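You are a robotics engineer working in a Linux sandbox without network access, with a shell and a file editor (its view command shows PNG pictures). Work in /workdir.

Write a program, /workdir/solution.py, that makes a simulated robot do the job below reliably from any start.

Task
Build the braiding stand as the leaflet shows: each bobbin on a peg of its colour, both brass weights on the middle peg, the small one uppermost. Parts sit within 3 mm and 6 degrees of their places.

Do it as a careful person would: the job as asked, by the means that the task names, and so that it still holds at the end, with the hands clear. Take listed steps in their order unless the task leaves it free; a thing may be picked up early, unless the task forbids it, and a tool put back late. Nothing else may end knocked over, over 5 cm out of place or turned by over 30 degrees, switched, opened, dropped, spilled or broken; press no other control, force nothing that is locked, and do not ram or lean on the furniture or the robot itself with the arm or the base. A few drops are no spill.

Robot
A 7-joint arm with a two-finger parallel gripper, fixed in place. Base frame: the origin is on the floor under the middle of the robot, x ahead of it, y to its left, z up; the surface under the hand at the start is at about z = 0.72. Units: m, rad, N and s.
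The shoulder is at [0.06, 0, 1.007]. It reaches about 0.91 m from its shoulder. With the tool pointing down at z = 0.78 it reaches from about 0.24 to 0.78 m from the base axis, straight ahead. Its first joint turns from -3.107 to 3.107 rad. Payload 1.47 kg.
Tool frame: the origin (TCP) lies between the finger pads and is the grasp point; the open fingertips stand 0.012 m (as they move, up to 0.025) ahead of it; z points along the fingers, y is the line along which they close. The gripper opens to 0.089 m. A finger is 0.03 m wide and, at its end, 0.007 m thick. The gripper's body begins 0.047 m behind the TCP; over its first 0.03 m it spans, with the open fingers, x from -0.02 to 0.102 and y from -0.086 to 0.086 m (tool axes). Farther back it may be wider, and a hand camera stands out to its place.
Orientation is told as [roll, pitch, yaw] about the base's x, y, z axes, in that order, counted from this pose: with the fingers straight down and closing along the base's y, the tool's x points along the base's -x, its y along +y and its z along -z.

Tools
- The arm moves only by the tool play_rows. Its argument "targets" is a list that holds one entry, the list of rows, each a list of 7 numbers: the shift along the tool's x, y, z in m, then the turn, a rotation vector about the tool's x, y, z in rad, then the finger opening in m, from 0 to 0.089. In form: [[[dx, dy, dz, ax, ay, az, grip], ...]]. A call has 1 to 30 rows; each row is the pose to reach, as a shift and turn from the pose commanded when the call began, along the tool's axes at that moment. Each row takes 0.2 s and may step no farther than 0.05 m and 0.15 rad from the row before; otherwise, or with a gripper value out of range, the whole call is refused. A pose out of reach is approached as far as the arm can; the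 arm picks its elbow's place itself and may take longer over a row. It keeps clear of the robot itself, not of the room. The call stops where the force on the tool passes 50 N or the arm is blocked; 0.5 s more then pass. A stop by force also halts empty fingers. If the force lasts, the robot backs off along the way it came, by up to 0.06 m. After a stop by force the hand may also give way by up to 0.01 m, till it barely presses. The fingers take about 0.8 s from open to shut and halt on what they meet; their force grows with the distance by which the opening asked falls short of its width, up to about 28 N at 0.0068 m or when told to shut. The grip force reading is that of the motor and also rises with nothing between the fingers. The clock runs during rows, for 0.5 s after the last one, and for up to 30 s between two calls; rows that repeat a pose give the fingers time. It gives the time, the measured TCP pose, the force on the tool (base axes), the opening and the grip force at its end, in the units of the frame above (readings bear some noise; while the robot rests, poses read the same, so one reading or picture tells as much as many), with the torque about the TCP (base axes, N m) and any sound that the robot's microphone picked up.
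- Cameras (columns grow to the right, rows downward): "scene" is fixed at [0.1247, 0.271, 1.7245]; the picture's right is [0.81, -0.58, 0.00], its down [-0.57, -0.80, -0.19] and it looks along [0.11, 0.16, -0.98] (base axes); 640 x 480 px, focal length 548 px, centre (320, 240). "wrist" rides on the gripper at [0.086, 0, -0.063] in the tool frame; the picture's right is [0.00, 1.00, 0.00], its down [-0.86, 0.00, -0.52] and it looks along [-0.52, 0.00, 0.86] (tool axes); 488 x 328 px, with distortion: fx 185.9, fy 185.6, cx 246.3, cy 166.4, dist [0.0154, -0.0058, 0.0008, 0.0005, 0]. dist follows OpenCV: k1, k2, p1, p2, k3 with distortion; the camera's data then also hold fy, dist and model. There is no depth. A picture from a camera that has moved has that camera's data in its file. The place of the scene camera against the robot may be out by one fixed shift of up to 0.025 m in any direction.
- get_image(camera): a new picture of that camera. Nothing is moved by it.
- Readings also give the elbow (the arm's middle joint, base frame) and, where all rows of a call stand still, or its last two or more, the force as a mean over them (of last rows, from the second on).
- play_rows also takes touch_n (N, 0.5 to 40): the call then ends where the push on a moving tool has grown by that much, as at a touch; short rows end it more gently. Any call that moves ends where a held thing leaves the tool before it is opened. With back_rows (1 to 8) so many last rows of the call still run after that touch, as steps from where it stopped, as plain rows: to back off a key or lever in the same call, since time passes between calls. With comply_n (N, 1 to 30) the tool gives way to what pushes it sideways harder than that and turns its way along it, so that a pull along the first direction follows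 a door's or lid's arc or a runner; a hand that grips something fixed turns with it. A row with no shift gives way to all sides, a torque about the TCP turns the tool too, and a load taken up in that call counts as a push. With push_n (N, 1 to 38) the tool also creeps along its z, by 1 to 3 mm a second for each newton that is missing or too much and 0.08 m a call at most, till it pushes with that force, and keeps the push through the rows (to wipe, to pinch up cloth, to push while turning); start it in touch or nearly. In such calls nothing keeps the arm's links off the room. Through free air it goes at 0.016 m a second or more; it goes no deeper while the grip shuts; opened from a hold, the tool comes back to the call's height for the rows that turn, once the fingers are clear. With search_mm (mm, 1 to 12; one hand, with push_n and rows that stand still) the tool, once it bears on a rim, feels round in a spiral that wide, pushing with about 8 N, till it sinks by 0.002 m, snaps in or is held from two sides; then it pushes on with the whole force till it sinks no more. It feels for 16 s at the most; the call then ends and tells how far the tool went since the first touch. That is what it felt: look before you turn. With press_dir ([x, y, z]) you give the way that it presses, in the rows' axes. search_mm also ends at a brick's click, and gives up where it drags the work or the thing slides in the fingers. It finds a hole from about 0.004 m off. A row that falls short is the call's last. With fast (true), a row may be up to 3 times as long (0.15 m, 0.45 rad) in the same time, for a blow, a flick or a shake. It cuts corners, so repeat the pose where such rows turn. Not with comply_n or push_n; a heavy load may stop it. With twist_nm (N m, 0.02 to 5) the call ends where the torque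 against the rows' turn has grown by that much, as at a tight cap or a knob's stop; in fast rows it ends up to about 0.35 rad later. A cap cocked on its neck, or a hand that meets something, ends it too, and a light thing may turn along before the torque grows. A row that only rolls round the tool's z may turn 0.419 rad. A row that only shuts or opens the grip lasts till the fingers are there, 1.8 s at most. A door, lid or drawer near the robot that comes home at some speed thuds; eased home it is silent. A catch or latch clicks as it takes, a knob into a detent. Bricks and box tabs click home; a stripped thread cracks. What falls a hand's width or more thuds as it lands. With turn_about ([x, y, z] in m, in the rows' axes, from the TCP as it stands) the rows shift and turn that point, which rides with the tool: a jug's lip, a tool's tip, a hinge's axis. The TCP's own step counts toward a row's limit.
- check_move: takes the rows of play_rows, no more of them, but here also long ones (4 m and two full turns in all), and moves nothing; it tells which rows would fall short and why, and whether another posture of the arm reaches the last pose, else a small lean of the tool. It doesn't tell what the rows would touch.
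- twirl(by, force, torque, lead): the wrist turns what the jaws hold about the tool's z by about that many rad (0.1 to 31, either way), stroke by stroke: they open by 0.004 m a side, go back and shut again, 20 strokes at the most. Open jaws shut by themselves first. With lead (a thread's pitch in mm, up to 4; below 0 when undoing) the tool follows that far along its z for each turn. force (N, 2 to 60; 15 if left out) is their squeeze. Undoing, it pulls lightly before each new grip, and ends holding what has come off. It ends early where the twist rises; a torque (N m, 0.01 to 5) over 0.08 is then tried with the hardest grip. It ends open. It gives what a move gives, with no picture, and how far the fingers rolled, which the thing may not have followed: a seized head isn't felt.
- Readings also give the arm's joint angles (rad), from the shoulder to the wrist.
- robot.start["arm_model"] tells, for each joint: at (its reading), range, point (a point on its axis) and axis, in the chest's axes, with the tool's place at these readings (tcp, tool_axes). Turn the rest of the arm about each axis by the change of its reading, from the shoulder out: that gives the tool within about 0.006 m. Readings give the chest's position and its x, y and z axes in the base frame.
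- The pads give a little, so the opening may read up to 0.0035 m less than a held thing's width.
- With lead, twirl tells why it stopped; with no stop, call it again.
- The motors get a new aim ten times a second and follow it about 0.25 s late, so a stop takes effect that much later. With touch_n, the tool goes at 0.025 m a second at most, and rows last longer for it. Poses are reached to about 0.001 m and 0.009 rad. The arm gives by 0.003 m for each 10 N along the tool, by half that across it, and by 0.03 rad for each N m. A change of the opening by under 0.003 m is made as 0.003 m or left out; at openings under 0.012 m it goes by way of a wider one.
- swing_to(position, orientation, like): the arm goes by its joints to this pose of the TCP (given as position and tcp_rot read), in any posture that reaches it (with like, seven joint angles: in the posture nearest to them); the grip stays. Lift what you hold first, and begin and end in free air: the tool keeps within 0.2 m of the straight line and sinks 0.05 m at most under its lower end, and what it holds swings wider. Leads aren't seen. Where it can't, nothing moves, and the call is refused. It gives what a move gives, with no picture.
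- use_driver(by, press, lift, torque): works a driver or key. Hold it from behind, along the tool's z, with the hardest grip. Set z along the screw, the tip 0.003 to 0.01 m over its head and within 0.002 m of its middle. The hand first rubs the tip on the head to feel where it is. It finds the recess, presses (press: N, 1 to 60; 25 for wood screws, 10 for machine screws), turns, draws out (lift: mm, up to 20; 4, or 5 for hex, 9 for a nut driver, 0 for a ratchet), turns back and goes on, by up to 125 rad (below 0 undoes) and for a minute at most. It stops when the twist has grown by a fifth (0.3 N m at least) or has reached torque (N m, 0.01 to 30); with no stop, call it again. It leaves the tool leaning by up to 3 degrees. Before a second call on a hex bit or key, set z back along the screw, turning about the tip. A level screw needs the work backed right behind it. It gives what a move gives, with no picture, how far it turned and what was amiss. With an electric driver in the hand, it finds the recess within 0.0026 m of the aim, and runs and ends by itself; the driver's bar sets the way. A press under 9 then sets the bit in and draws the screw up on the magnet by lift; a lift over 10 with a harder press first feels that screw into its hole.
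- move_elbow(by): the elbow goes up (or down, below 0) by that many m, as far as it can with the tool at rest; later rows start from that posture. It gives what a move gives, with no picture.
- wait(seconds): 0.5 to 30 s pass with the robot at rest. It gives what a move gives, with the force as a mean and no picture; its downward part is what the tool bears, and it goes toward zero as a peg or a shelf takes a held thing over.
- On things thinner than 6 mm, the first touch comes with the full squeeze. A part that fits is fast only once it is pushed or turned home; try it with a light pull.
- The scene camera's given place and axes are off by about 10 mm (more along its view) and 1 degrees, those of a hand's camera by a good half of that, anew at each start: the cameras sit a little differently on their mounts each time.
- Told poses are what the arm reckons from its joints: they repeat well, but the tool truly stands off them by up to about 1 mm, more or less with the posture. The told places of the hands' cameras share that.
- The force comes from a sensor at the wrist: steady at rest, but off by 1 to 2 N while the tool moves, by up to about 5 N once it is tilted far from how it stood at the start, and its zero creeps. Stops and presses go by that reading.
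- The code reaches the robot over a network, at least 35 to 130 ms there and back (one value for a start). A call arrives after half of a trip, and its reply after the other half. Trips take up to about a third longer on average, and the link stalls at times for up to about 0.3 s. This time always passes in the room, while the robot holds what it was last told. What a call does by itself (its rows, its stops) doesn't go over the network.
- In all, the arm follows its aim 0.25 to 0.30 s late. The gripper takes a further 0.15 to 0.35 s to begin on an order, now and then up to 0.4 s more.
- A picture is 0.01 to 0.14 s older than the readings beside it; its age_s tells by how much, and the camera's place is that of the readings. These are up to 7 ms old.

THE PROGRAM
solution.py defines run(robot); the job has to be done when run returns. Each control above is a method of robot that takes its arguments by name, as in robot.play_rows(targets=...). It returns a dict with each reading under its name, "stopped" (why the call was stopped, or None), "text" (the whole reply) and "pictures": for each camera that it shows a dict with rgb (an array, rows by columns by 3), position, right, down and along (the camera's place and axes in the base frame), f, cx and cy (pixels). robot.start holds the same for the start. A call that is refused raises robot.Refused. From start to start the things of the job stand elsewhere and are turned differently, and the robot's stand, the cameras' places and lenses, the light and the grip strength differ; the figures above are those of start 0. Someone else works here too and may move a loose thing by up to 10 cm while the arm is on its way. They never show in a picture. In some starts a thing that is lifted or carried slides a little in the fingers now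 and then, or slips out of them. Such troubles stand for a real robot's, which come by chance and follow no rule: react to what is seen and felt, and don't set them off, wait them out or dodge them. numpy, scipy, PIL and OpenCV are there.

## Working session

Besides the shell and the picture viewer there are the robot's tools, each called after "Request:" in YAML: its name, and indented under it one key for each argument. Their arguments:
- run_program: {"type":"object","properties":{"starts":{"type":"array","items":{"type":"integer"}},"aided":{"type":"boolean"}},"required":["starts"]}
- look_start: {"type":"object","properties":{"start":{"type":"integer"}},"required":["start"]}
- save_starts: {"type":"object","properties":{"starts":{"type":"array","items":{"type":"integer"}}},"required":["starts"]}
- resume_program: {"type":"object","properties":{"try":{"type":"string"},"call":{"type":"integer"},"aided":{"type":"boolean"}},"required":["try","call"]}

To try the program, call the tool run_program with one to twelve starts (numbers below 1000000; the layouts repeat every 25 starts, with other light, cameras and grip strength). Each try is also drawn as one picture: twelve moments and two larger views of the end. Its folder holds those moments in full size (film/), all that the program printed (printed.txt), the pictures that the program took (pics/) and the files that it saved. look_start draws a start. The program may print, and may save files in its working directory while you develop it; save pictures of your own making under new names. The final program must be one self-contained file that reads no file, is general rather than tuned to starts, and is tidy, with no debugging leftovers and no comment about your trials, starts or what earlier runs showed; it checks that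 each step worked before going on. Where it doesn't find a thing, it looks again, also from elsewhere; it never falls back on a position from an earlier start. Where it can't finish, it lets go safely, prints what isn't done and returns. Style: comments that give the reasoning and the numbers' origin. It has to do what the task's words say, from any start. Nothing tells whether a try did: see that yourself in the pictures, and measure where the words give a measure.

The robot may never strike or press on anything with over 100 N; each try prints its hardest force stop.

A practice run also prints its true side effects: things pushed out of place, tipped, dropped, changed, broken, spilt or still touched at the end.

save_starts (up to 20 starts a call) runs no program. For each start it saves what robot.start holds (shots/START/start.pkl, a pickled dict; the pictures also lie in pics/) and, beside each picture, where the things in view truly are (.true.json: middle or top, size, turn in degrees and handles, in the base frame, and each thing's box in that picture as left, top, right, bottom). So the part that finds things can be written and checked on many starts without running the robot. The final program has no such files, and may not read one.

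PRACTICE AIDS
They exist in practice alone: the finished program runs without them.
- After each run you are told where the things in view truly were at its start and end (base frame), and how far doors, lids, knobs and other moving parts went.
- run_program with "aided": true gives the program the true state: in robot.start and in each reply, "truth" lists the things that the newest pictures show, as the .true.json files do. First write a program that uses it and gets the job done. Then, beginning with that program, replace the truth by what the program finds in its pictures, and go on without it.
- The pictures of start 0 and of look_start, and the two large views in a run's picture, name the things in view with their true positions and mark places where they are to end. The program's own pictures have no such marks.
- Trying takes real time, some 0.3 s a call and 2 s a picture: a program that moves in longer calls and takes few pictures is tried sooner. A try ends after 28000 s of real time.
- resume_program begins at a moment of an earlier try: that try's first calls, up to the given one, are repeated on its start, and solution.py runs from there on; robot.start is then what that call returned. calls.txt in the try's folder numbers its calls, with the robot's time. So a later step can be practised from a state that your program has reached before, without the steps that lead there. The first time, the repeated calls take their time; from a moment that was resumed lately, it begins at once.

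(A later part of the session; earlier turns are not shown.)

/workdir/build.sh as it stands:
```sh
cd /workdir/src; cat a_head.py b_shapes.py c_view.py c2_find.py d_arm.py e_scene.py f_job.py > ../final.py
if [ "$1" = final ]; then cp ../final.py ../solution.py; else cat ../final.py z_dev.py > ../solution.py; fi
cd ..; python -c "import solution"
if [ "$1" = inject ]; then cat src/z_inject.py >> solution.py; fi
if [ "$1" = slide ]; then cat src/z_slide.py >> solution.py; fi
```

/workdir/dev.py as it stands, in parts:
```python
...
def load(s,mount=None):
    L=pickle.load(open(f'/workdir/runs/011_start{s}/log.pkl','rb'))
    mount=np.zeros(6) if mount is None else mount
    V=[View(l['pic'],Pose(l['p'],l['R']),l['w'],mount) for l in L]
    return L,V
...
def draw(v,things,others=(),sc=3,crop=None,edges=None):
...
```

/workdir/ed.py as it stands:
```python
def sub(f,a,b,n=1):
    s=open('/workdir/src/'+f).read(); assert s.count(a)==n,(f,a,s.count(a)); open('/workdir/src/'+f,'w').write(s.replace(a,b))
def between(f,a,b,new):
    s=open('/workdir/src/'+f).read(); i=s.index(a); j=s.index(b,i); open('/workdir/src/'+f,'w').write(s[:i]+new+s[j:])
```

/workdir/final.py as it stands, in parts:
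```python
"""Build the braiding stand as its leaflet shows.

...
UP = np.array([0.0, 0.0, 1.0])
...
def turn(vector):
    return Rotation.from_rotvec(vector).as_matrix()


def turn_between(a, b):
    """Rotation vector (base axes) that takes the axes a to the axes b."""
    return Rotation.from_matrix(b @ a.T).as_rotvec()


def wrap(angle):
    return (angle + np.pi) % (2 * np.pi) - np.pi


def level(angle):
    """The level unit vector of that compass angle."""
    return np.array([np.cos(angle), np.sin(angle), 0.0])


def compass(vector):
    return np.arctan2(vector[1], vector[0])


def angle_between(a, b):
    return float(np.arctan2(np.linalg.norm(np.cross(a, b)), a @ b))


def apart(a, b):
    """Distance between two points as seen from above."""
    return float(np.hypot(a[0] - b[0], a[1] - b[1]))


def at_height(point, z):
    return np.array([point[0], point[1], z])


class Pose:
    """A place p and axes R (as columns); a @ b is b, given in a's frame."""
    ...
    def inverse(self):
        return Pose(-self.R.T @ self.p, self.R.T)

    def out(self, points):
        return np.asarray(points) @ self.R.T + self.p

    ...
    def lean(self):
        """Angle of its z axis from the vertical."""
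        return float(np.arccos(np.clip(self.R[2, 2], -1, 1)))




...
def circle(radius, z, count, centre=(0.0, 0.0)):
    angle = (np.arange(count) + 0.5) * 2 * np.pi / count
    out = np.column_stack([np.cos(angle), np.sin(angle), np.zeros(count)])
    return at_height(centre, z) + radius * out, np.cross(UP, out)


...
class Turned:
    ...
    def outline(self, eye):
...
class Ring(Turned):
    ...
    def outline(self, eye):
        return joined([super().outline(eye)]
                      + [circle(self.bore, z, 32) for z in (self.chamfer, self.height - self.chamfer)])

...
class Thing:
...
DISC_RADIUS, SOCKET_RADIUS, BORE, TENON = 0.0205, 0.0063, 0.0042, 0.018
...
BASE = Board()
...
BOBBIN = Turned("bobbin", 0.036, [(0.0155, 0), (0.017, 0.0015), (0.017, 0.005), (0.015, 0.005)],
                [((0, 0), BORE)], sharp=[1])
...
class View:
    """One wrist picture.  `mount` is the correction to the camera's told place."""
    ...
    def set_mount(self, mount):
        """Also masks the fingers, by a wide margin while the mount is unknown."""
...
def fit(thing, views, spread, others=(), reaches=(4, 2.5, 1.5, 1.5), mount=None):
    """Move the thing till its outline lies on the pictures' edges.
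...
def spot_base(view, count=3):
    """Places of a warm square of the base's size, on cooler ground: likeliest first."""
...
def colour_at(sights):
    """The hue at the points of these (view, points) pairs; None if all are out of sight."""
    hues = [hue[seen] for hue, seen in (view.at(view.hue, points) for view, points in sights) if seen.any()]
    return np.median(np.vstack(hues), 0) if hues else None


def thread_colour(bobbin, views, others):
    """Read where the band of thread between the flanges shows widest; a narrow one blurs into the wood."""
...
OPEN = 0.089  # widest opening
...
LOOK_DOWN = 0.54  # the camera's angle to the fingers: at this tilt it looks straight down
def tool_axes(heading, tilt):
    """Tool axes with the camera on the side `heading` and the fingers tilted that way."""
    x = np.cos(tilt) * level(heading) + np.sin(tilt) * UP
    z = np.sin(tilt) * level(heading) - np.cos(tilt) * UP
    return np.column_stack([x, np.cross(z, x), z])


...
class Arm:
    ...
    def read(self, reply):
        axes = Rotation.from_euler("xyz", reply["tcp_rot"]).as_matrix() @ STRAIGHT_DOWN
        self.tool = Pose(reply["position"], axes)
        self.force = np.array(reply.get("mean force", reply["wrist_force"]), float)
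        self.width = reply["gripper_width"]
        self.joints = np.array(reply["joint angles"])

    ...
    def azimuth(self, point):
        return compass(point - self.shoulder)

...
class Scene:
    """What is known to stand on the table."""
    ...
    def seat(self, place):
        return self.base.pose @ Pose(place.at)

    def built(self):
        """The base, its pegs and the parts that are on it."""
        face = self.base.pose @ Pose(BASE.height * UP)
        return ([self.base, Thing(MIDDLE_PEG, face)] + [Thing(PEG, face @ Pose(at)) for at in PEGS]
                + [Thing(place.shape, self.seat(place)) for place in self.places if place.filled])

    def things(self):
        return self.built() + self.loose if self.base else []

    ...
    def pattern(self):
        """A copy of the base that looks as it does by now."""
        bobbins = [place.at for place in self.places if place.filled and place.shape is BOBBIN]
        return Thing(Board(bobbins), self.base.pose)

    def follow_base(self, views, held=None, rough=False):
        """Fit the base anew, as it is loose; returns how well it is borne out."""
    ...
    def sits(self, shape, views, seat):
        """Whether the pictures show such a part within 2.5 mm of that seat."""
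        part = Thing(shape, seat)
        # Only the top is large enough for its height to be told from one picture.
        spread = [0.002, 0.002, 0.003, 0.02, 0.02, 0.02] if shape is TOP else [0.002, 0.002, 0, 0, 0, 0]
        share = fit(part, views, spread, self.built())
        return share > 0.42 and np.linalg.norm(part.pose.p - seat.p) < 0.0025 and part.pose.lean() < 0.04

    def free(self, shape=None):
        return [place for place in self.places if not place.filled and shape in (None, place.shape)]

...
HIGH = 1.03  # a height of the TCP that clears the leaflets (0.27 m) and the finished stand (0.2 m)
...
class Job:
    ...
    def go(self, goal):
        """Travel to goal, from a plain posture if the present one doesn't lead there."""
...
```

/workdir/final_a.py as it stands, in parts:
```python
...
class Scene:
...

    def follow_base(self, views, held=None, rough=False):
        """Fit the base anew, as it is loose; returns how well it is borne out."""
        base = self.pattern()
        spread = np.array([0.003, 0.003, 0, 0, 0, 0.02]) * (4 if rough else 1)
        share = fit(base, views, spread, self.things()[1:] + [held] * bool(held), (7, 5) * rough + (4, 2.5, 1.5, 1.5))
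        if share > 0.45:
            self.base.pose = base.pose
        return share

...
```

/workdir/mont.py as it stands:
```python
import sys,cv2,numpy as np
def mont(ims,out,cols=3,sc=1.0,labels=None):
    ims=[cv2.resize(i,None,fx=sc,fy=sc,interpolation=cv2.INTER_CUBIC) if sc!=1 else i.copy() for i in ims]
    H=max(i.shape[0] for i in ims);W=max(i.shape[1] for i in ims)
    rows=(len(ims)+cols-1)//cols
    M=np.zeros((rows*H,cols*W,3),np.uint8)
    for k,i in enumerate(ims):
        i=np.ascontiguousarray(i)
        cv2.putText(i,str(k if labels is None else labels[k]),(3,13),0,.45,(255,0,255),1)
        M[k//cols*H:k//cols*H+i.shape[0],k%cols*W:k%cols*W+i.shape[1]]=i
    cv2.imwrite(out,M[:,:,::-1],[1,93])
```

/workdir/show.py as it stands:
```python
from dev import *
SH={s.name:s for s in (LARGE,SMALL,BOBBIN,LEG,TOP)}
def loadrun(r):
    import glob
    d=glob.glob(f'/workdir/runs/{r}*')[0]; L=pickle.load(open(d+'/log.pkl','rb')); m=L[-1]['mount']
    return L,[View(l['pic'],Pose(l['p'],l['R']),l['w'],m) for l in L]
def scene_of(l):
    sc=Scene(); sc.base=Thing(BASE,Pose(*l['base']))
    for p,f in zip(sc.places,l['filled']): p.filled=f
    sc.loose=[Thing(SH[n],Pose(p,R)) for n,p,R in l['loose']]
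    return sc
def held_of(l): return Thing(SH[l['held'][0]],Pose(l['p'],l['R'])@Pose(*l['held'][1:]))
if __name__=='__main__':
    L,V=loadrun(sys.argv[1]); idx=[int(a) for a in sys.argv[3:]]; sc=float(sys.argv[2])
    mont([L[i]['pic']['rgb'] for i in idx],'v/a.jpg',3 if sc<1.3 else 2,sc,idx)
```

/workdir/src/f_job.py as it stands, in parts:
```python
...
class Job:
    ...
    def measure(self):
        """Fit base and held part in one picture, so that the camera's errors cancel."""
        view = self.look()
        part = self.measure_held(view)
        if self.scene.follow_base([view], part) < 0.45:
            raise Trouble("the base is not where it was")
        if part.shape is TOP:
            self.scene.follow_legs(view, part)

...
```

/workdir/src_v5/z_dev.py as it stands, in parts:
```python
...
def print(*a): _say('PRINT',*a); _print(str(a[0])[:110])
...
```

View /workdir/runs/030_start110/film.png

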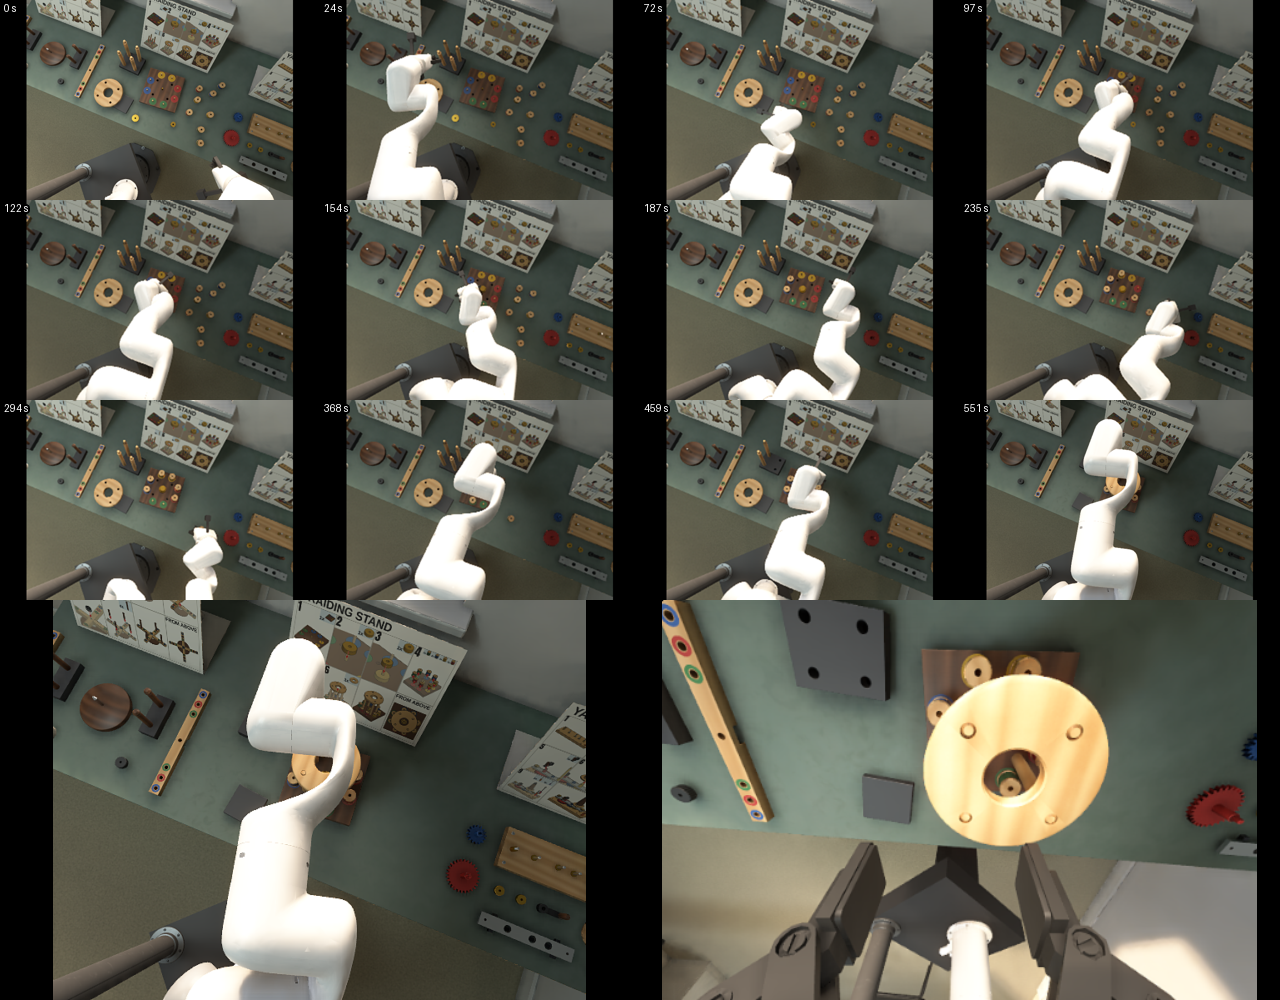

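```bash
cd /workdir && cat > chk.py <<'EOF'
# independent check of a final run from its own pictures: python chk.py 030
from dev import *
import glob,json
from PIL import Image
ims=[];labs=[]
for d in sorted(glob.glob(f'runs/{sys.argv[1]}_*')):
    fs=sorted(glob.glob(d+'/pics/*_wrist.png'))
    best=None
    # the last picture in which brass shows
    for f in fs[::-1][:14]:
        im=np.asarray(Image.open(f).convert('RGB')); lg=np.log(im.astype(np.float32)+8)
        m=((lg[...,1]-lg[...,2]>.75)&(lg[...,0]-lg[...,1]<.3)&(lg[...,0]-lg[...,1]>0)).astype(np.uint8)
        if best is None and f==fs[-int(sys.argv[2])]: best=im
    ims.append(best[:260,84:404]); labs.append(d[-3:])
mont(ims,'v/a.jpg',4,1.25,labs)
EOF
python chk.py 030 8; cat runs/030_start110/pics/353_wrist.json | tr -d ' \n' | cut -c1-600
```

```text
{"position":[0.4492,0.5145,1.0295],"right":[0.7729,-0.6345,0.0012],"down":[-0.5403,-0.6572,0.5255],"along":[-0.3326,-0.4068,-0.8509],"f":185.9,"cx":246.3,"cy":166.4,"fy":185.6,"dist":[0.0154,-0.0058,0.0008,0.0005,0],"model":"radial","age_s":0.097}
```

View /workdir/v/a.jpg

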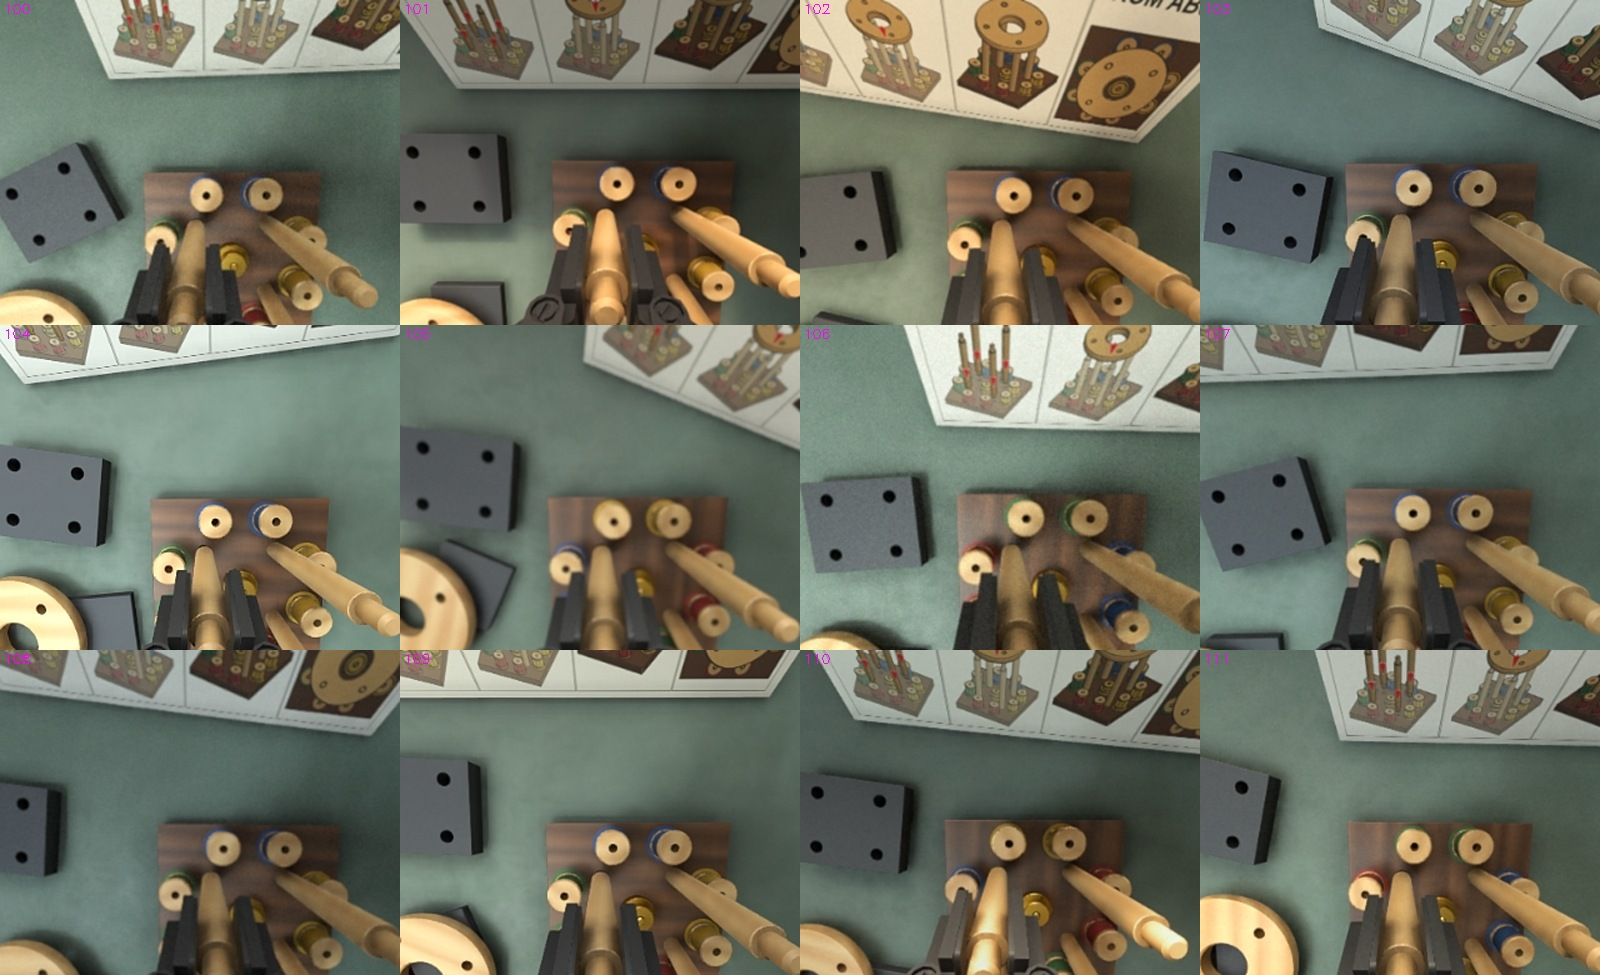

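```bash
cd /workdir && cat > chk.py <<'EOF'
# measure the finished parts of final runs from their own pictures: python chk.py 030
from dev import *
import glob,json
from PIL import Image
s0=pickle.load(open('runs/028_start92/log.pkl','rb'))[0]
v0=View(s0['pic'],Pose(s0['p'],s0['R']),s0['w'],np.zeros(6)); CAM=v0.told.inverse()@v0.tool
def view(f,w,m):
    p=json.load(open(f[:-3]+'json')); p['rgb']=np.asarray(Image.open(f).convert('RGB'))
    v=View(p,v0.tool,w,m); v.tool=v.told@CAM; v.set_mount(m); return v
for d in sorted(glob.glob(f'runs/{sys.argv[1]}_*')):
    fs=sorted(glob.glob(d+'/pics/*_wrist.png'))[1:]; m=np.zeros(6); sc=Scene()
    V=[view(f,OPEN,m) for f in fs[:11]]
    for v in V:
        ok=False
        for b in spot_base(v):
            sc.base=b
            if fit(sc.pattern(),[v],[.01,.01,.01,0,0,.1],sc.built()[1:],(5,3,2))>.55: ok=True; break
        if ok: break
    fit(sc.base,V[:10],[.02,.02,0,0,0,.1],sc.built(),(9,7,5,3,2,1.5,1.5),m)
    bob=sc.free(BOBBIN)
    for p in bob: p.colour=colour_at((v,sc.base.pose.out(circle(.7*DISC_RADIUS,BASE.height,12,p.at)[0])) for v in V[:10])
    for p in sc.places[:10]: p.filled=True
    W=[view(f,.025,m) for f in fs[-29:-3]]
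    sc.follow_base(W); out=[]; parts=[]
    for p in sc.places[:10]:
        t=Thing(p.shape,sc.seat(p)); oth=[o for o in sc.built() if np.linalg.norm(o.pose.p-t.pose.p)>1e-6 or o.shape is not t.shape]
        s=fit(t,W,[.003,.003,.006,0,0,0],oth); e=(t.pose.p-sc.seat(p).p)*1e3; out.append((s,np.hypot(*e[:2]),e[2])); parts.append(t)
    hue=[angle_between(p.colour,c) if (c:=thread_colour(t,W,parts)) is not None else -1 for p,t in zip(bob,parts[2:])]
    o=np.array(out); print(d[-3:],'large %.2f xy %.1f z %+.1f | small %.2f xy %.1f z %+.1f |'%(*o[0],*o[1]),'bobbins min share %.2f xy %.1f |z| %.1f'%(o[2:,0].min(),o[2:,1].max(),abs(o[2:,2]).max()),'hue off %.2f'%max(hue),'unseen',hue.count(-1))
EOF
time python chk.py 030
```

```text
100 large 0.62 xy 0.4 z -0.5 | small 0.49 xy 1.3 z -0.2 | bobbins min share 0.44 xy 0.6 |z| 1.1 hue off 0.14 unseen 0
101 large 0.66 xy 0.4 z -0.2 | small 0.54 xy 1.4 z +1.9 | bobbins min share 0.40 xy 0.8 |z| 0.9 hue off 0.57 unseen 0
102 large 0.57 xy 1.0 z +1.3 | small 0.53 xy 1.5 z +1.9 | bobbins min share 0.37 xy 1.4 |z| 1.7 hue off 0.07 unseen 0
103 large 0.69 xy 0.2 z +0.1 | small 0.52 xy 1.3 z +1.7 | bobbins min share 0.38 xy 0.9 |z| 1.2 hue off 0.56 unseen 0
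104 large 0.59 xy 0.5 z +0.2 | small 0.50 xy 1.1 z -0.6 | bobbins min share 0.47 xy 0.8 |z| 1.0 hue off 0.25 unseen 0
105 large 0.55 xy 0.2 z -0.6 | small 0.45 xy 1.0 z +1.2 | bobbins min share 0.40 xy 1.1 |z| 1.4 hue off 0.57 unseen 0
106 large 0.49 xy 1.1 z +0.0 | small 0.46 xy 0.8 z +1.6 | bobbins min share 0.38 xy 0.7 |z| 2.1 hue off 0.11 unseen 0
107 large 0.56 xy 0.7 z +0.6 | small 0.45 xy 1.3 z +2.6 | bobbins min share 0.27 xy 0.8 |z| 2.1 hue off 0.62 unseen 0
108 large 0.60 xy 0.6 z +0.2 | small 0.52 xy 1.1 z -0.2 | bobbins min share 0.36 xy 0.6 |z| 0.9 hue off 0.68 unseen 0
109 large 0.53 xy 0.3 z +0.4 | small 0.52 xy 0.8 z +0.6 | bobbins min share 0.35 xy 0.9 |z| 1.8 hue off 0.62 unseen 0
110 large 0.60 xy 0.1 z +0.6 | small 0.50 xy 0.5 z +0.7 | bobbins min share 0.40 xy 0.8 |z| 1.4 hue off 1.18 unseen 0
111 large 0.58 xy 0.3 z -0.3 | small 0.54 xy 0.7 z +0.3 | bobbins min share 0.36 xy 0.5 |z| 0.3 hue off 0.26 unseen 0
real	0m40.723s
user	0m40.303s
sys	0m0.340s
```

```bash
cd /workdir && cat > src/z_look.py <<'EOF'

def run(robot):
    job=Job(robot); a=job.arm; seen={}; a.grip=OPEN
    def note(d):
        for t in d.get('truth') or []:
            seen.setdefault((t['name'],round(t['centre'][0],3),round(t['centre'][1],3)),t)
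    az=a.azimuth(a.tool.p)
    for r,s in ((.45,-.5),(.33,0),(.45,.5),(.6,.4),(.6,-.4)):
        job.go(Pose(at_height(a.shoulder+r*level(az+s),HIGH),tool_axes(az+s,LOOK_DOWN)))
        note(robot.get_image(camera='wrist'))
    note(robot.get_image(camera='scene'))
    b=[t for t in seen.values() if 'stand base' in t['name']][0]; out=[]
    yaw=np.radians([v for k,v in b.items() if k in('yaw','turn','turned')][0])
    for t in seen.values():
        if any(k in t['name'] for k in ('bobbin','weight','stand leg','stand top')):
            d=np.subtract(t['centre'],b['centre']); out.append('%s r%.0f a%.0f z%.0f t%d'%(t['name'].replace('braiding ','').replace('stand ','')[:5],np.hypot(*d[:2])*1e3,np.degrees(wrap(compass(d)-yaw)),t['centre'][2]*1e3,t['tilt']))
    print('; '.join(sorted(out)))
EOF
cat final.py src/z_look.py > solution.py; python -c "
import pickle
L=pickle.load(open('runs/028_start92/log.pkl','rb')); print(L[3]['truth'][0])"; for s in 107 110 111; do tail -1 runs/030_start$s/calls.txt; done
```

```text
{'name': 'braiding stand base', 'centre': [0.356, 0.409, 0.747], 'size': [0.204, 0.204, 0.054], 'yaw': -66.0, 'tilt': 0, 'foot_top_z': [0.72, 0.774]}
291 493.9 s play_rows
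312 550.7 s play_rows
283 482.4 s play_rows
```

Request:
resume_program:
  try: "030_start110"
  call: 312
  aided: true

```text
start 110: the program crashed; ended at 570 s after 11 calls; force stops 0; side effects: none; picture: runs/031_start110/film.png
truly, at the start (base frame, m): braiding stand base middle [0.435, 0.415, 0.747], turned 50.0 degrees; large counterweight middle [0.239, 0.327, 0.726], turned 116.0 degrees; small counterweight middle [0.415, 0.218, 0.726], turned 155.0 degrees; red braiding bobbin middle [0.625, 0.341, 0.738], turned 155.0 degrees; red braiding bobbin middle [0.52, 0.243, 0.738], turned 160.0 degrees; yellow braiding bobbin middle [0.59, 0.289, 0.738], turned 75.0 degrees; yellow braiding bobbin middle [0.619, 0.188, 0.738], turned 84.0 degrees; blue braiding bobbin middle [0.682, 0.287, 0.738], turned 176.0 degrees; blue braiding bobbin middle [0.748, 0.31, 0.738], turned 6.0 degrees; green braiding bobbin middle [0.539, 0.136, 0.738], turned 50.0 degrees; green braiding bobbin middle [0.507, 0.074, 0.738], turned 50.0 degrees; braiding stand leg middle [0.293, 0.63, 0.821], turned -48.0 degrees; braiding stand leg middle [0.338, 0.67, 0.821], turned -48.0 degrees; braiding stand leg middle [0.339, 0.58, 0.821], turned -48.0 degrees; braiding stand leg middle [0.383, 0.62, 0.821], turned -48.0 degrees; braiding stand top middle [0.154, 0.513, 0.738], turned -51.0 degrees
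truly, at the end (base frame, m): 
Traceback (most recent call last):
  File "solution.py", line 1637, in run
    b=[t for t in seen.values() if 'stand base' in t['name']][0]; out=[]
      ~~~~~~~~~~~~~~~~~~~~~~~~~~~~~~~~~~~~~~~~~~~~~~~~~~~~~~~^^^
IndexError: list index out of range
```

Request:
resume_program:
  try: "030_start107"
  call: 291
  aided: true

```text
start 107: the program ran to its end; ended at 512 s after 11 calls; force stops 0; side effects: none; picture: runs/032_start107/film.png
truly, at the start (base frame, m): braiding stand base middle [0.513, 0.191, 0.747], turned -87.0 degrees; large counterweight middle [0.336, 0.279, 0.726], turned -24.0 degrees; small counterweight middle [0.466, 0.044, 0.726], turned 9.0 degrees; red braiding bobbin middle [0.33, -0.06, 0.738], turned 137.0 degrees; red braiding bobbin middle [0.568, -0.169, 0.738], turned -80.0 degrees; yellow braiding bobbin middle [0.466, -0.077, 0.738], turned 13.0 degrees; yellow braiding bobbin middle [0.762, -0.072, 0.738], turned 157.0 degrees; blue braiding bobbin middle [0.346, 0.067, 0.738], turned 163.0 degrees; blue braiding bobbin middle [0.627, 0.007, 0.738], turned -155.0 degrees; green braiding bobbin middle [0.379, -0.167, 0.738], turned -15.0 degrees; green braiding bobbin middle [0.67, 0.199, 0.738], turned 110.0 degrees; braiding stand leg middle [0.538, 0.413, 0.821], turned -73.0 degrees; braiding stand leg middle [0.595, 0.431, 0.821], turned -73.0 degrees; braiding stand leg middle [0.558, 0.349, 0.821], turned -73.0 degrees; braiding stand leg middle [0.615, 0.366, 0.821], turned -73.0 degrees; braiding stand top middle [0.332, 0.464, 0.74], turned -167.0 degrees
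truly, at the end (base frame, m): braiding stand base middle [0.513, 0.191, 0.747], turned -87.0 degrees; large counterweight middle [0.513, 0.191, 0.75], turned 49.0 degrees; red braiding bobbin middle [0.436, 0.157, 0.762], turned -171.0 degrees; red braiding bobbin middle [0.434, 0.218, 0.762], turned 54.0 degrees; yellow braiding bobbin middle [0.546, 0.114, 0.762], turned 6.0 degrees; yellow braiding bobbin middle [0.486, 0.112, 0.762], turned 139.0 degrees; blue braiding bobbin middle [0.592, 0.164, 0.762], turned 166.0 degrees; blue braiding bobbin middle [0.589, 0.224, 0.762], turned -62.0 degrees; green braiding bobbin middle [0.54, 0.27, 0.762], turned -43.0 degrees; green braiding bobbin middle [0.479, 0.267, 0.762], turned -178.0 degrees; braiding stand leg middle [0.469, 0.231, 0.819], turned -60.0 degrees; braiding stand leg middle [0.553, 0.234, 0.819], turned -110.0 degrees; braiding stand leg middle [0.473, 0.147, 0.819], turned -90.0 degrees; braiding stand leg middle [0.557, 0.151, 0.819], turned -100.0 degrees; braiding stand top middle [0.513, 0.191, 0.903], turned -177.0 degrees; leaflet middle [0.826, 0.298, 0.853], turned -85.0 degrees
blue  r83 a110 z762 t0; blue  r83 a68 z762 t0; green r83 a-159 z762 t0; green r83 a158 z762 t0; large r0 a87 z750 t0; leg r59 a-135 z819 t0; leg r59 a-45 z819 t0; leg r59 a134 z819 t0; leg r59 a45 z819 t0; red b r83 a-112 z762 t0; red b r84 a-69 z762 t0; small r0 a87 z763 t0; top r0 a87 z903 t0; yello r83 a-22 z762 t0; yello r84 a20 z762 t0
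```

Request:
resume_program:
  try: "030_start111"
  call: 283
  aided: true

```text
start 111: the program ran to its end; ended at 501 s after 11 calls; force stops 0; side effects: none; picture: runs/033_start111/film.png
truly, at the start (base frame, m): braiding stand base middle [0.463, 0.36, 0.747], turned -129.0 degrees; large counterweight middle [0.673, 0.249, 0.726], turned 85.0 degrees; small counterweight middle [0.348, 0.232, 0.726], turned -130.0 degrees; red braiding bobbin middle [0.704, 0.322, 0.738], turned -30.0 degrees; red braiding bobbin middle [0.615, 0.031, 0.738], turned 63.0 degrees; yellow braiding bobbin middle [0.477, 0.01, 0.738], turned 165.0 degrees; yellow braiding bobbin middle [0.769, 0.183, 0.738], turned 4.0 degrees; blue braiding bobbin middle [0.453, 0.096, 0.738], turned 84.0 degrees; blue braiding bobbin middle [0.492, 0.164, 0.738], turned 23.0 degrees; green braiding bobbin middle [0.559, 0.238, 0.738], turned -112.0 degrees; green braiding bobbin middle [0.696, 0.109, 0.738], turned 40.0 degrees; braiding stand leg middle [0.297, 0.62, 0.821], turned -53.0 degrees; braiding stand leg middle [0.345, 0.655, 0.821], turned -53.0 degrees; braiding stand leg middle [0.338, 0.565, 0.821], turned -53.0 degrees; braiding stand leg middle [0.386, 0.601, 0.821], turned -53.0 degrees; braiding stand top middle [0.233, 0.468, 0.743], turned 48.0 degrees
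truly, at the end (base frame, m): braiding stand base middle [0.463, 0.36, 0.747], turned -129.0 degrees; large counterweight middle [0.464, 0.36, 0.75], turned 145.0 degrees; small counterweight middle [0.463, 0.36, 0.763], turned -38.0 degrees; red braiding bobbin middle [0.384, 0.386, 0.762], turned 30.0 degrees; red braiding bobbin middle [0.422, 0.433, 0.762], turned 103.0 degrees; yellow braiding bobbin middle [0.437, 0.281, 0.762], turned 86.0 degrees; yellow braiding bobbin middle [0.391, 0.319, 0.762], turned -5.0 degrees; blue braiding bobbin middle [0.505, 0.287, 0.762], turned 144.0 degrees; blue braiding bobbin middle [0.543, 0.334, 0.762], turned 14.0 degrees; green braiding bobbin middle [0.536, 0.402, 0.762], turned -102.0 degrees; green braiding bobbin middle [0.49, 0.44, 0.762], turned 81.0 degrees; braiding stand leg middle [0.405, 0.354, 0.819], turned -73.0 degrees; braiding stand leg middle [0.458, 0.419, 0.819], turned -72.0 degrees; braiding stand leg middle [0.469, 0.301, 0.819], turned -73.0 degrees; braiding stand leg middle [0.523, 0.366, 0.819], turned -73.0 degrees; braiding stand top middle [0.464, 0.36, 0.903], turned -39.0 degrees
blue  r84 a111 z762 t0; blue  r84 a69 z762 t0; green r84 a-160 z762 t0; green r84 a159 z762 t0; large r1 a129 z750 t0; leg r58 a-45 z819 t0; leg r59 a-136 z819 t0; leg r59 a45 z819 t0; leg r60 a135 z819 t0; red b r83 a-69 z762 t0; red b r84 a-112 z762 t0; small r0 a129 z763 t0; top r1 a129 z903 t0; yello r83 a-21 z762 t0; yello r83 a21 z762 t0
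```

```bash
cd /workdir && cp final_a.py solution.py; ls runs/031_start110/pics; python - <<'EOF'
from mont import mont
import glob,numpy as np
from PIL import Image
fs=sorted(glob.glob('runs/031_start110/pics/*.png'))[-6:]
ims=[np.asarray(Image.open(f).convert('RGB').resize((488,328))) for f in fs]
mont(ims,'v/a.jpg',3,1.1,[f[-13:] for f in fs])
EOF
```

```text
357_wrist.json
357_wrist.png
359_wrist.json
359_wrist.png
361_wrist.json
361_wrist.png
363_wrist.json
363_wrist.png
366_wrist.json
366_wrist.png
367_scene.json
367_scene.png
```

View /workdir/v/a.jpg

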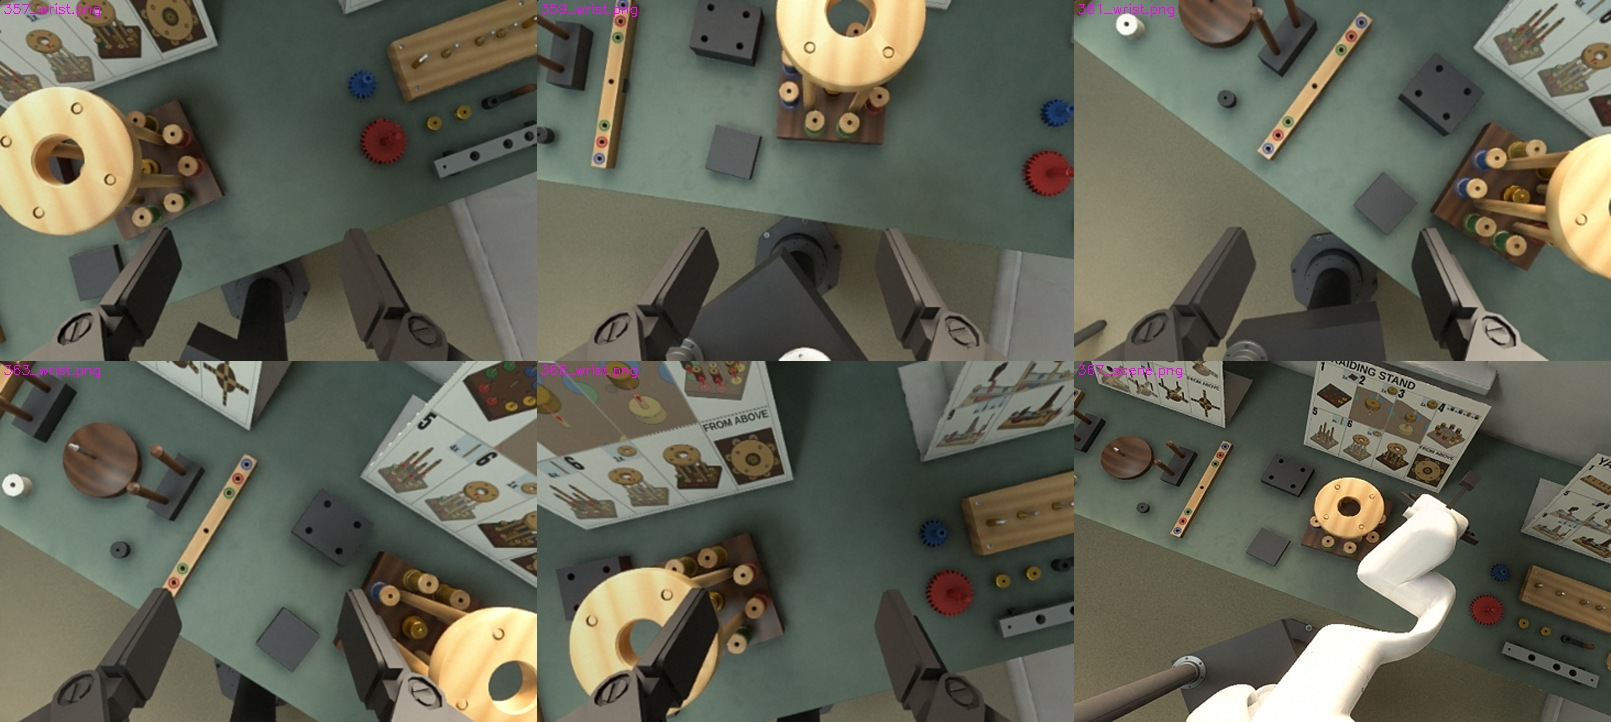

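```bash
cd /workdir && python - <<'EOF'
from mont import mont
import glob,json,numpy as np
from PIL import Image
fs=sorted(glob.glob('runs/030_start106/pics/*_wrist.png'))
P=[json.load(open(f[:-3]+'json')) for f in fs]
down=[i for i,p in enumerate(P) if p['along'][2]<-.9995 and p['position'][2]>1.1]
print(down,len(fs))
k=[i for i in down if i>14][0]
idx=range(k-5,k+1)
mont([np.asarray(Image.open(fs[i]).convert('RGB')) for i in idx],'v/a.jpg',3,1,[fs[i][-13:] for i in idx])
EOF
```

```text
[1, 2, 3, 4, 5, 6, 7, 54, 55, 56, 57, 58, 59] 99
```

View /workdir/v/a.jpg

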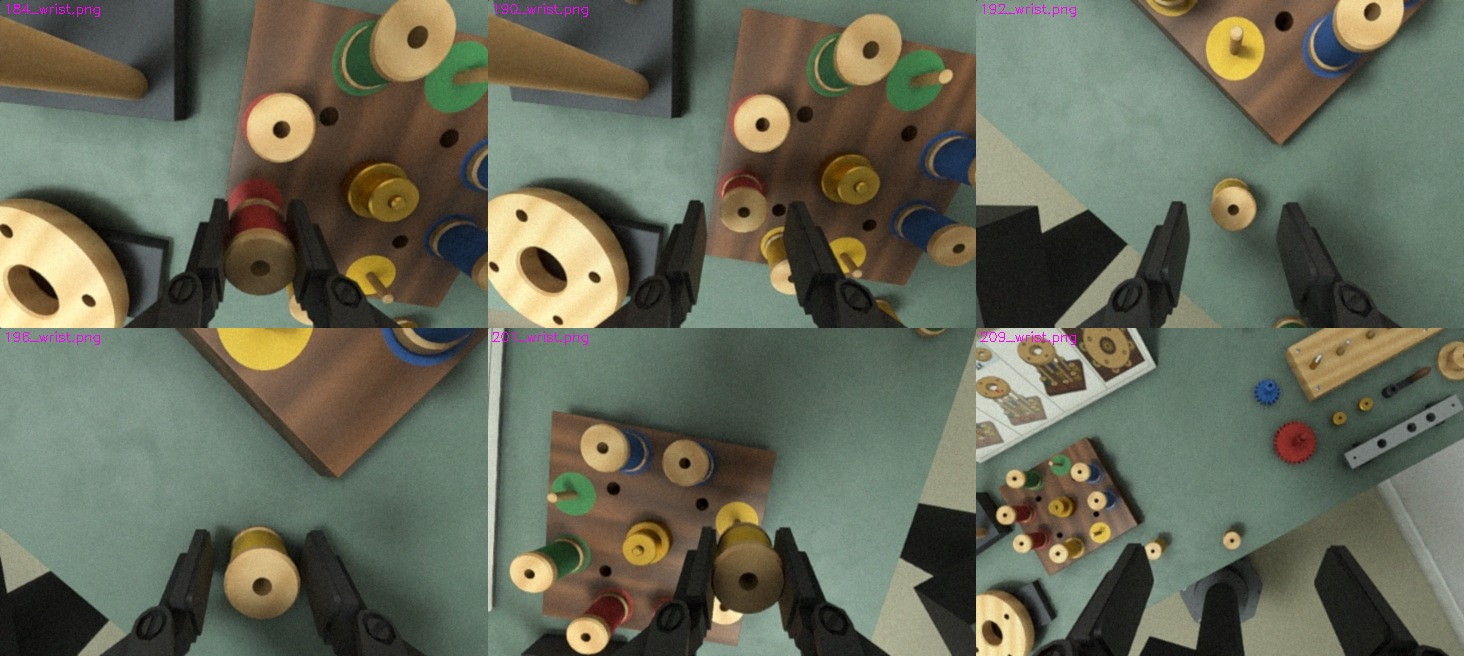

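```bash
cd /workdir && cat > t51.py <<'EOF'
exec(open('chk.py').read().split('for d in sorted')[0])
d='runs/030_start106'
fs=sorted(glob.glob(d+'/pics/*_wrist.png'))[1:]; m=np.zeros(6); sc=Scene()
V=[view(f,OPEN,m) for f in fs[:10]]
sc.base=spot_base(V[0])[0]; print(fit(sc.pattern(),[V[0]],[.01,.01,.01,0,0,.1],sc.built()[1:],(5,3,2)))
print(fit(sc.base,V[1:10],[.02,.02,0,0,0,.1],sc.built(),(9,7,5,3,2,1.5,1.5),m),np.round(m*1e3,1),sc.base.pose.p)
b0=sc.base.pose
v=view(d+'/pics/209_wrist.png',OPEN,m)
for p in sc.places[:2]: p.filled=True
for p in sc.places[2:10]: p.filled=sc.sits(BOBBIN,[v,view(d+'/pics/211_wrist.png',OPEN,m)] if glob.glob(d+'/pics/211_wrist.png') else [v],sc.seat(p))
print([p.filled for p in sc.places[2:10]])
for n,w in ((184,.033),(190,.045),(201,.033)):
  for rough in (False,True):
    sc.base.pose=b0; v=view(d+f'/pics/{n}_wrist.png',w,m); b=sc.pattern()
    s=fit(b,[v],np.array([.003,.003,0,0,0,.02])*(4 if rough else 1),sc.things()[1:],(7,5)*rough+(4,2.5,1.5,1.5))
    print(n,rough,round(s,2),np.round((b.pose.p-b0.p)*1e3,1),np.round(turn_between(b0.R,b.pose.R)*1e3),json.load(open(d+f'/pics/{n}_wrist.json'))['age_s'])
b2=sc.pattern(); b2.pose=b0
mont([draw(v,[b2],sc.things()[1:],sc=2),draw(v,[b],sc.things()[1:],sc=2)],'v/a.jpg',2,.8,['before','rough'])
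EOF
python t51.py
```

```text
0.8775510204081632
0.9111266620013996 [-5.8  1.3  9.7  7.4 -7.8 -6.4] [0.41734176 0.43527703 0.72      ]
[False, np.False_, np.False_, np.False_, np.False_, False, np.False_, np.False_]
184 False 0.7 [ 0.1 -1.5  0. ] [ 0. -0. -2.] 0.131
184 True 0.71 [ 0.1 -1.5  0. ] [ 0. -0. -2.] 0.131
190 False 0.75 [-0.9 -1.8  0. ] [ 0.  0. -1.] 0.115
190 True 0.75 [-0.9 -1.8  0. ] [ 0.  0. -1.] 0.115
201 False 0.32 [0.3 3.3 0. ] [-0. -0. -3.] 0.114
201 True 0.32 [1.5 5.3 0. ] [ 0.  0. 11.] 0.114
```

View /workdir/v/a.jpg

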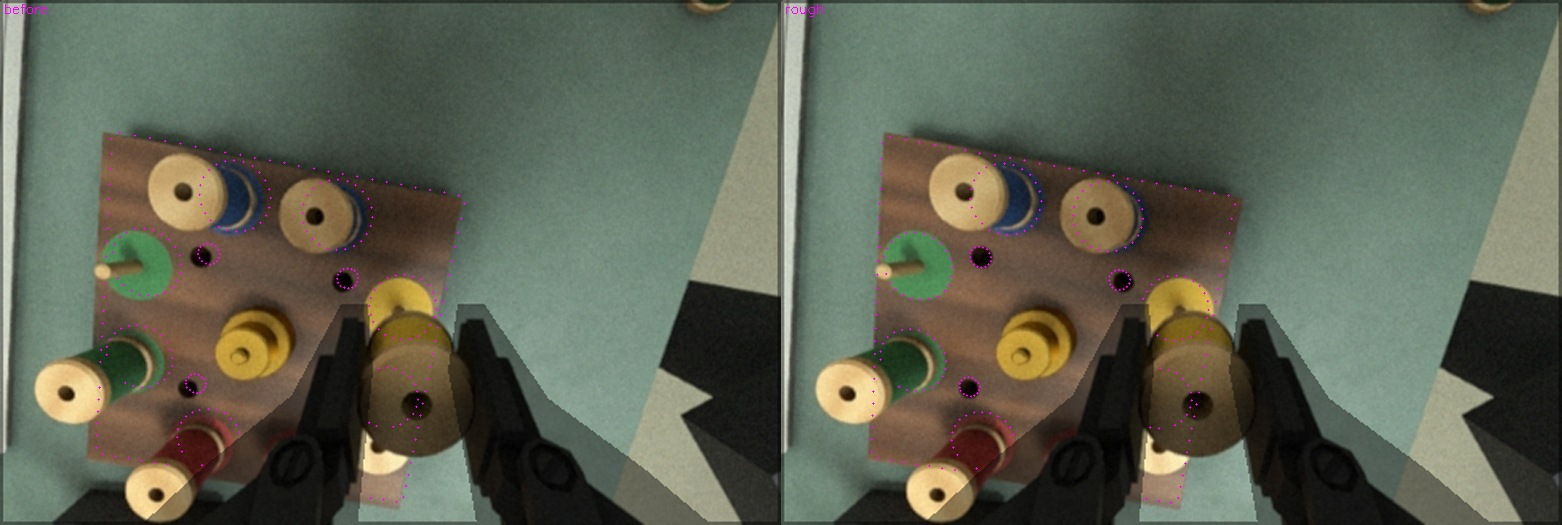

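```bash
cd /workdir && sed -n 168,184p runs/030_start106/calls.txt | tr '\n' ';'; for n in 196 201; do cat runs/030_start106/pics/${n}_wrist.json | tr -d ' \n' | cut -c1-150; echo; done
```

```text
168 278.6 s play_rows;169 279.9 s play_rows;170 285.8 s play_rows;171 285.8 s get_image;172 287.0 s play_rows;173 292.4 s play_rows;174 296.5 s play_rows;175 297.7 s play_rows;176 299.4 s play_rows;177 304.6 s play_rows;178 304.7 s get_image;179 305.4 s play_rows;180 306.6 s play_rows;181 310.4 s swing_to;182 314.2 s play_rows;183 314.2 s get_image;184 317.4 s play_rows;{"position":[0.3864,0.296,0.8427],"right":[1.0,0.0031,-0.0044],"down":[0.0037,-0.9899,0.1417],"along":[-0.004,-0.1418,-0.9899],"f":185.9,"cx":246.3,"c

{"position":[0.4282,0.3278,0.9308],"right":[-0.5508,-0.8346,0.0032],"down":[-0.8258,0.5456,0.1432],"along":[-0.1212,0.0763,-0.9896],"f":185.9,"cx":246
```

```bash
cd /workdir && cat > t52.py <<'EOF'
from show import *
rng=np.random.default_rng(0); R=[]
for r in ('028_start87','028_start88','028_start92','028_start95'):
    L,V=loadrun(r)
    for l,v in list(zip(L,V))[::2]:
        if not l['tag'].startswith('look<measure<'): continue
        h=held_of(l); row=[]
        for d in (0,.005,.008,rng.uniform(.02,.05),rng.uniform(.05,.1)):
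            by=d*level(rng.uniform(0,7)); a=rng.uniform(-.1,.1)*(d>.01)
            for rough in (False,True):
                sc=scene_of(l); sc.base.pose=Pose(sc.base.pose.p+by,turn(a*UP)@sc.base.pose.R); s=sc.follow_base([v],h,rough)
                row+=[s,apart(sc.base.pose.p,l['base'][0])]
        R.append(row)
R=np.array(R).reshape(len(R),5,2,2); print(len(R))
for i,d in enumerate(('0','5','8','20-50','50-100')):
    for k in (0,1):
        s,e=R[:,i,k].T; print(d,'rough' if k else 'fine ','share',np.percentile(s,[0,50,100]).round(2),'accepted',(s>.45).sum(),'of them wrong',((s>.45)&(e>.004)).sum())
EOF
python t52.py
```

```text
57
0 fine  share [0.61 0.93 0.99] accepted 57 of them wrong 0
0 rough share [0.58 0.93 0.99] accepted 57 of them wrong 0
5 fine  share [0.16 0.91 1.  ] accepted 48 of them wrong 0
5 rough share [0.59 0.92 0.99] accepted 57 of them wrong 0
8 fine  share [0.06 0.22 0.98] accepted 1 of them wrong 0
8 rough share [0.09 0.85 1.  ] accepted 37 of them wrong 0
20-50 fine  share [0.08 0.16 0.43] accepted 0 of them wrong 0
20-50 rough share [0.04 0.16 0.38] accepted 0 of them wrong 0
50-100 fine  share [0.04 0.16 0.24] accepted 0 of them wrong 0
50-100 rough share [0.05 0.15 0.33] accepted 0 of them wrong 0
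```

```bash
cd /workdir && cat > e1.py <<'EOF'
from ed import *
sub('f_job.py','''        if self.scene.follow_base([view], part) < 0.45:
''','''        # What is left of the camera's error turns with the hand: from a new side, the base may seem 5 mm off.
        if all(self.scene.follow_base([view], part, rough) < 0.45 for rough in (False, True)):
''')
EOF
python e1.py; grep -B9 -A3 "base is not" runs/028_start87/dev.txt | grep -v "fit leg" | cut -c1-150; grep "fit base follow_base" runs/028_start87/dev.txt | awk '{print $5}' | sort -n | head -5 | tr '\n' ' '
```

```text
 609.0      held change [0.7, 0.8, 2.7] [2.5, -1.2, 0.0]
 609.0      fit base follow_base 0.3 moved [-0.5, 0.9, -0.0] turn [0.0, -0.0, -2.1]
 609.0 PRINT Looking again: the base is not where it was
 610.2 #305 2 shift<rise_to<put_back [379.8, 486.3, 975.2] F [0.3, 0.4, -1.6] w 18.7 q6 1.01  
 616.9 #306 30 travel<set_down [539.6, 313.6, 804.0] F [0.3, 0.1, 0.8] w 18.7 q [0.8, 0.9, -0.3, 1.2, 0.0, 1.4, -0.5]  
 621.7 #307 24 shift<set_down<put_back [539.8, 313.6, 749.7] F [0.1, 0.2, 0.6] w 18.7 q6 1.35 STOP stopped in row 21: the force on the tool changed by
0.3 0.84 0.89 0.89 0.9 
```

```bash
cd /workdir && cat > t53.py <<'EOF'
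from show import *
L,V=loadrun('028_start87')
i=[k for k,l in enumerate(L) if l['call']==304][0]; l=L[i]; v=V[i]; sc=scene_of(l); h=held_of(l); b=sc.pattern()
pts,_=v.outline(b,sc.things()[1:]+[h]); print(len(pts),l['tag'],np.pi-v.tool.lean())
for rough in (0,1): sc=scene_of(l); print(sc.follow_base([v],h,rough))
mont([draw(v,[b],sc.things()[1:]+[h],sc=2)],'v/a.jpg',1,.8,['87'])
EOF
python t53.py
```

```text
11 look<measure<line_up<put 1.1480272203685251
0.0
0.0
```

View /workdir/v/a.jpg

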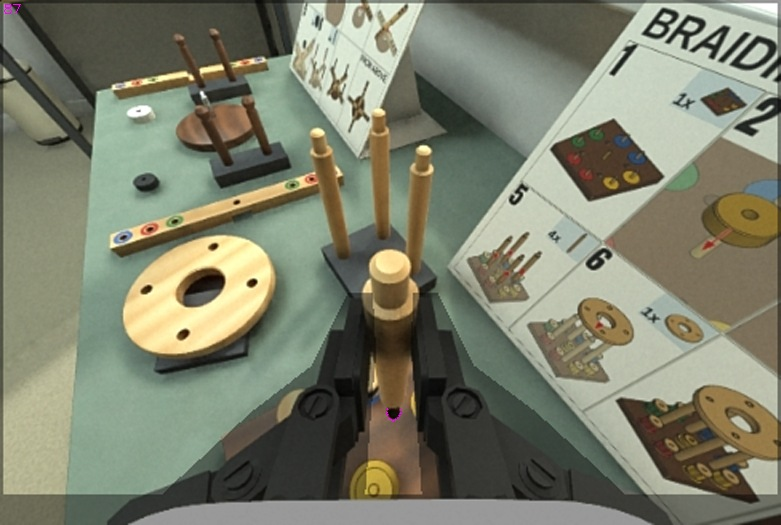

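```bash
cd /workdir && cat > e1.py <<'EOF'
from ed import *
sub('e_scene.py','''    def follow_base(self, views, held=None, rough=False):''','''    def hides_base(self, view, held):
        """With a leg held from the side, the fingers may leave too little of the base in sight for a fit."""
        return len(view.outline(self.pattern(), self.things()[1:] + [held])[0]) < 30

    def follow_base(self, views, held=None, rough=False):''')
sub('f_job.py','''        # What is left of the camera's error turns with the hand''','''        if self.scene.hides_base(view, part):
            return
        # What is left of the camera's error turns with the hand''')
EOF
python e1.py; sh build.sh
```

```text
(no output)
```

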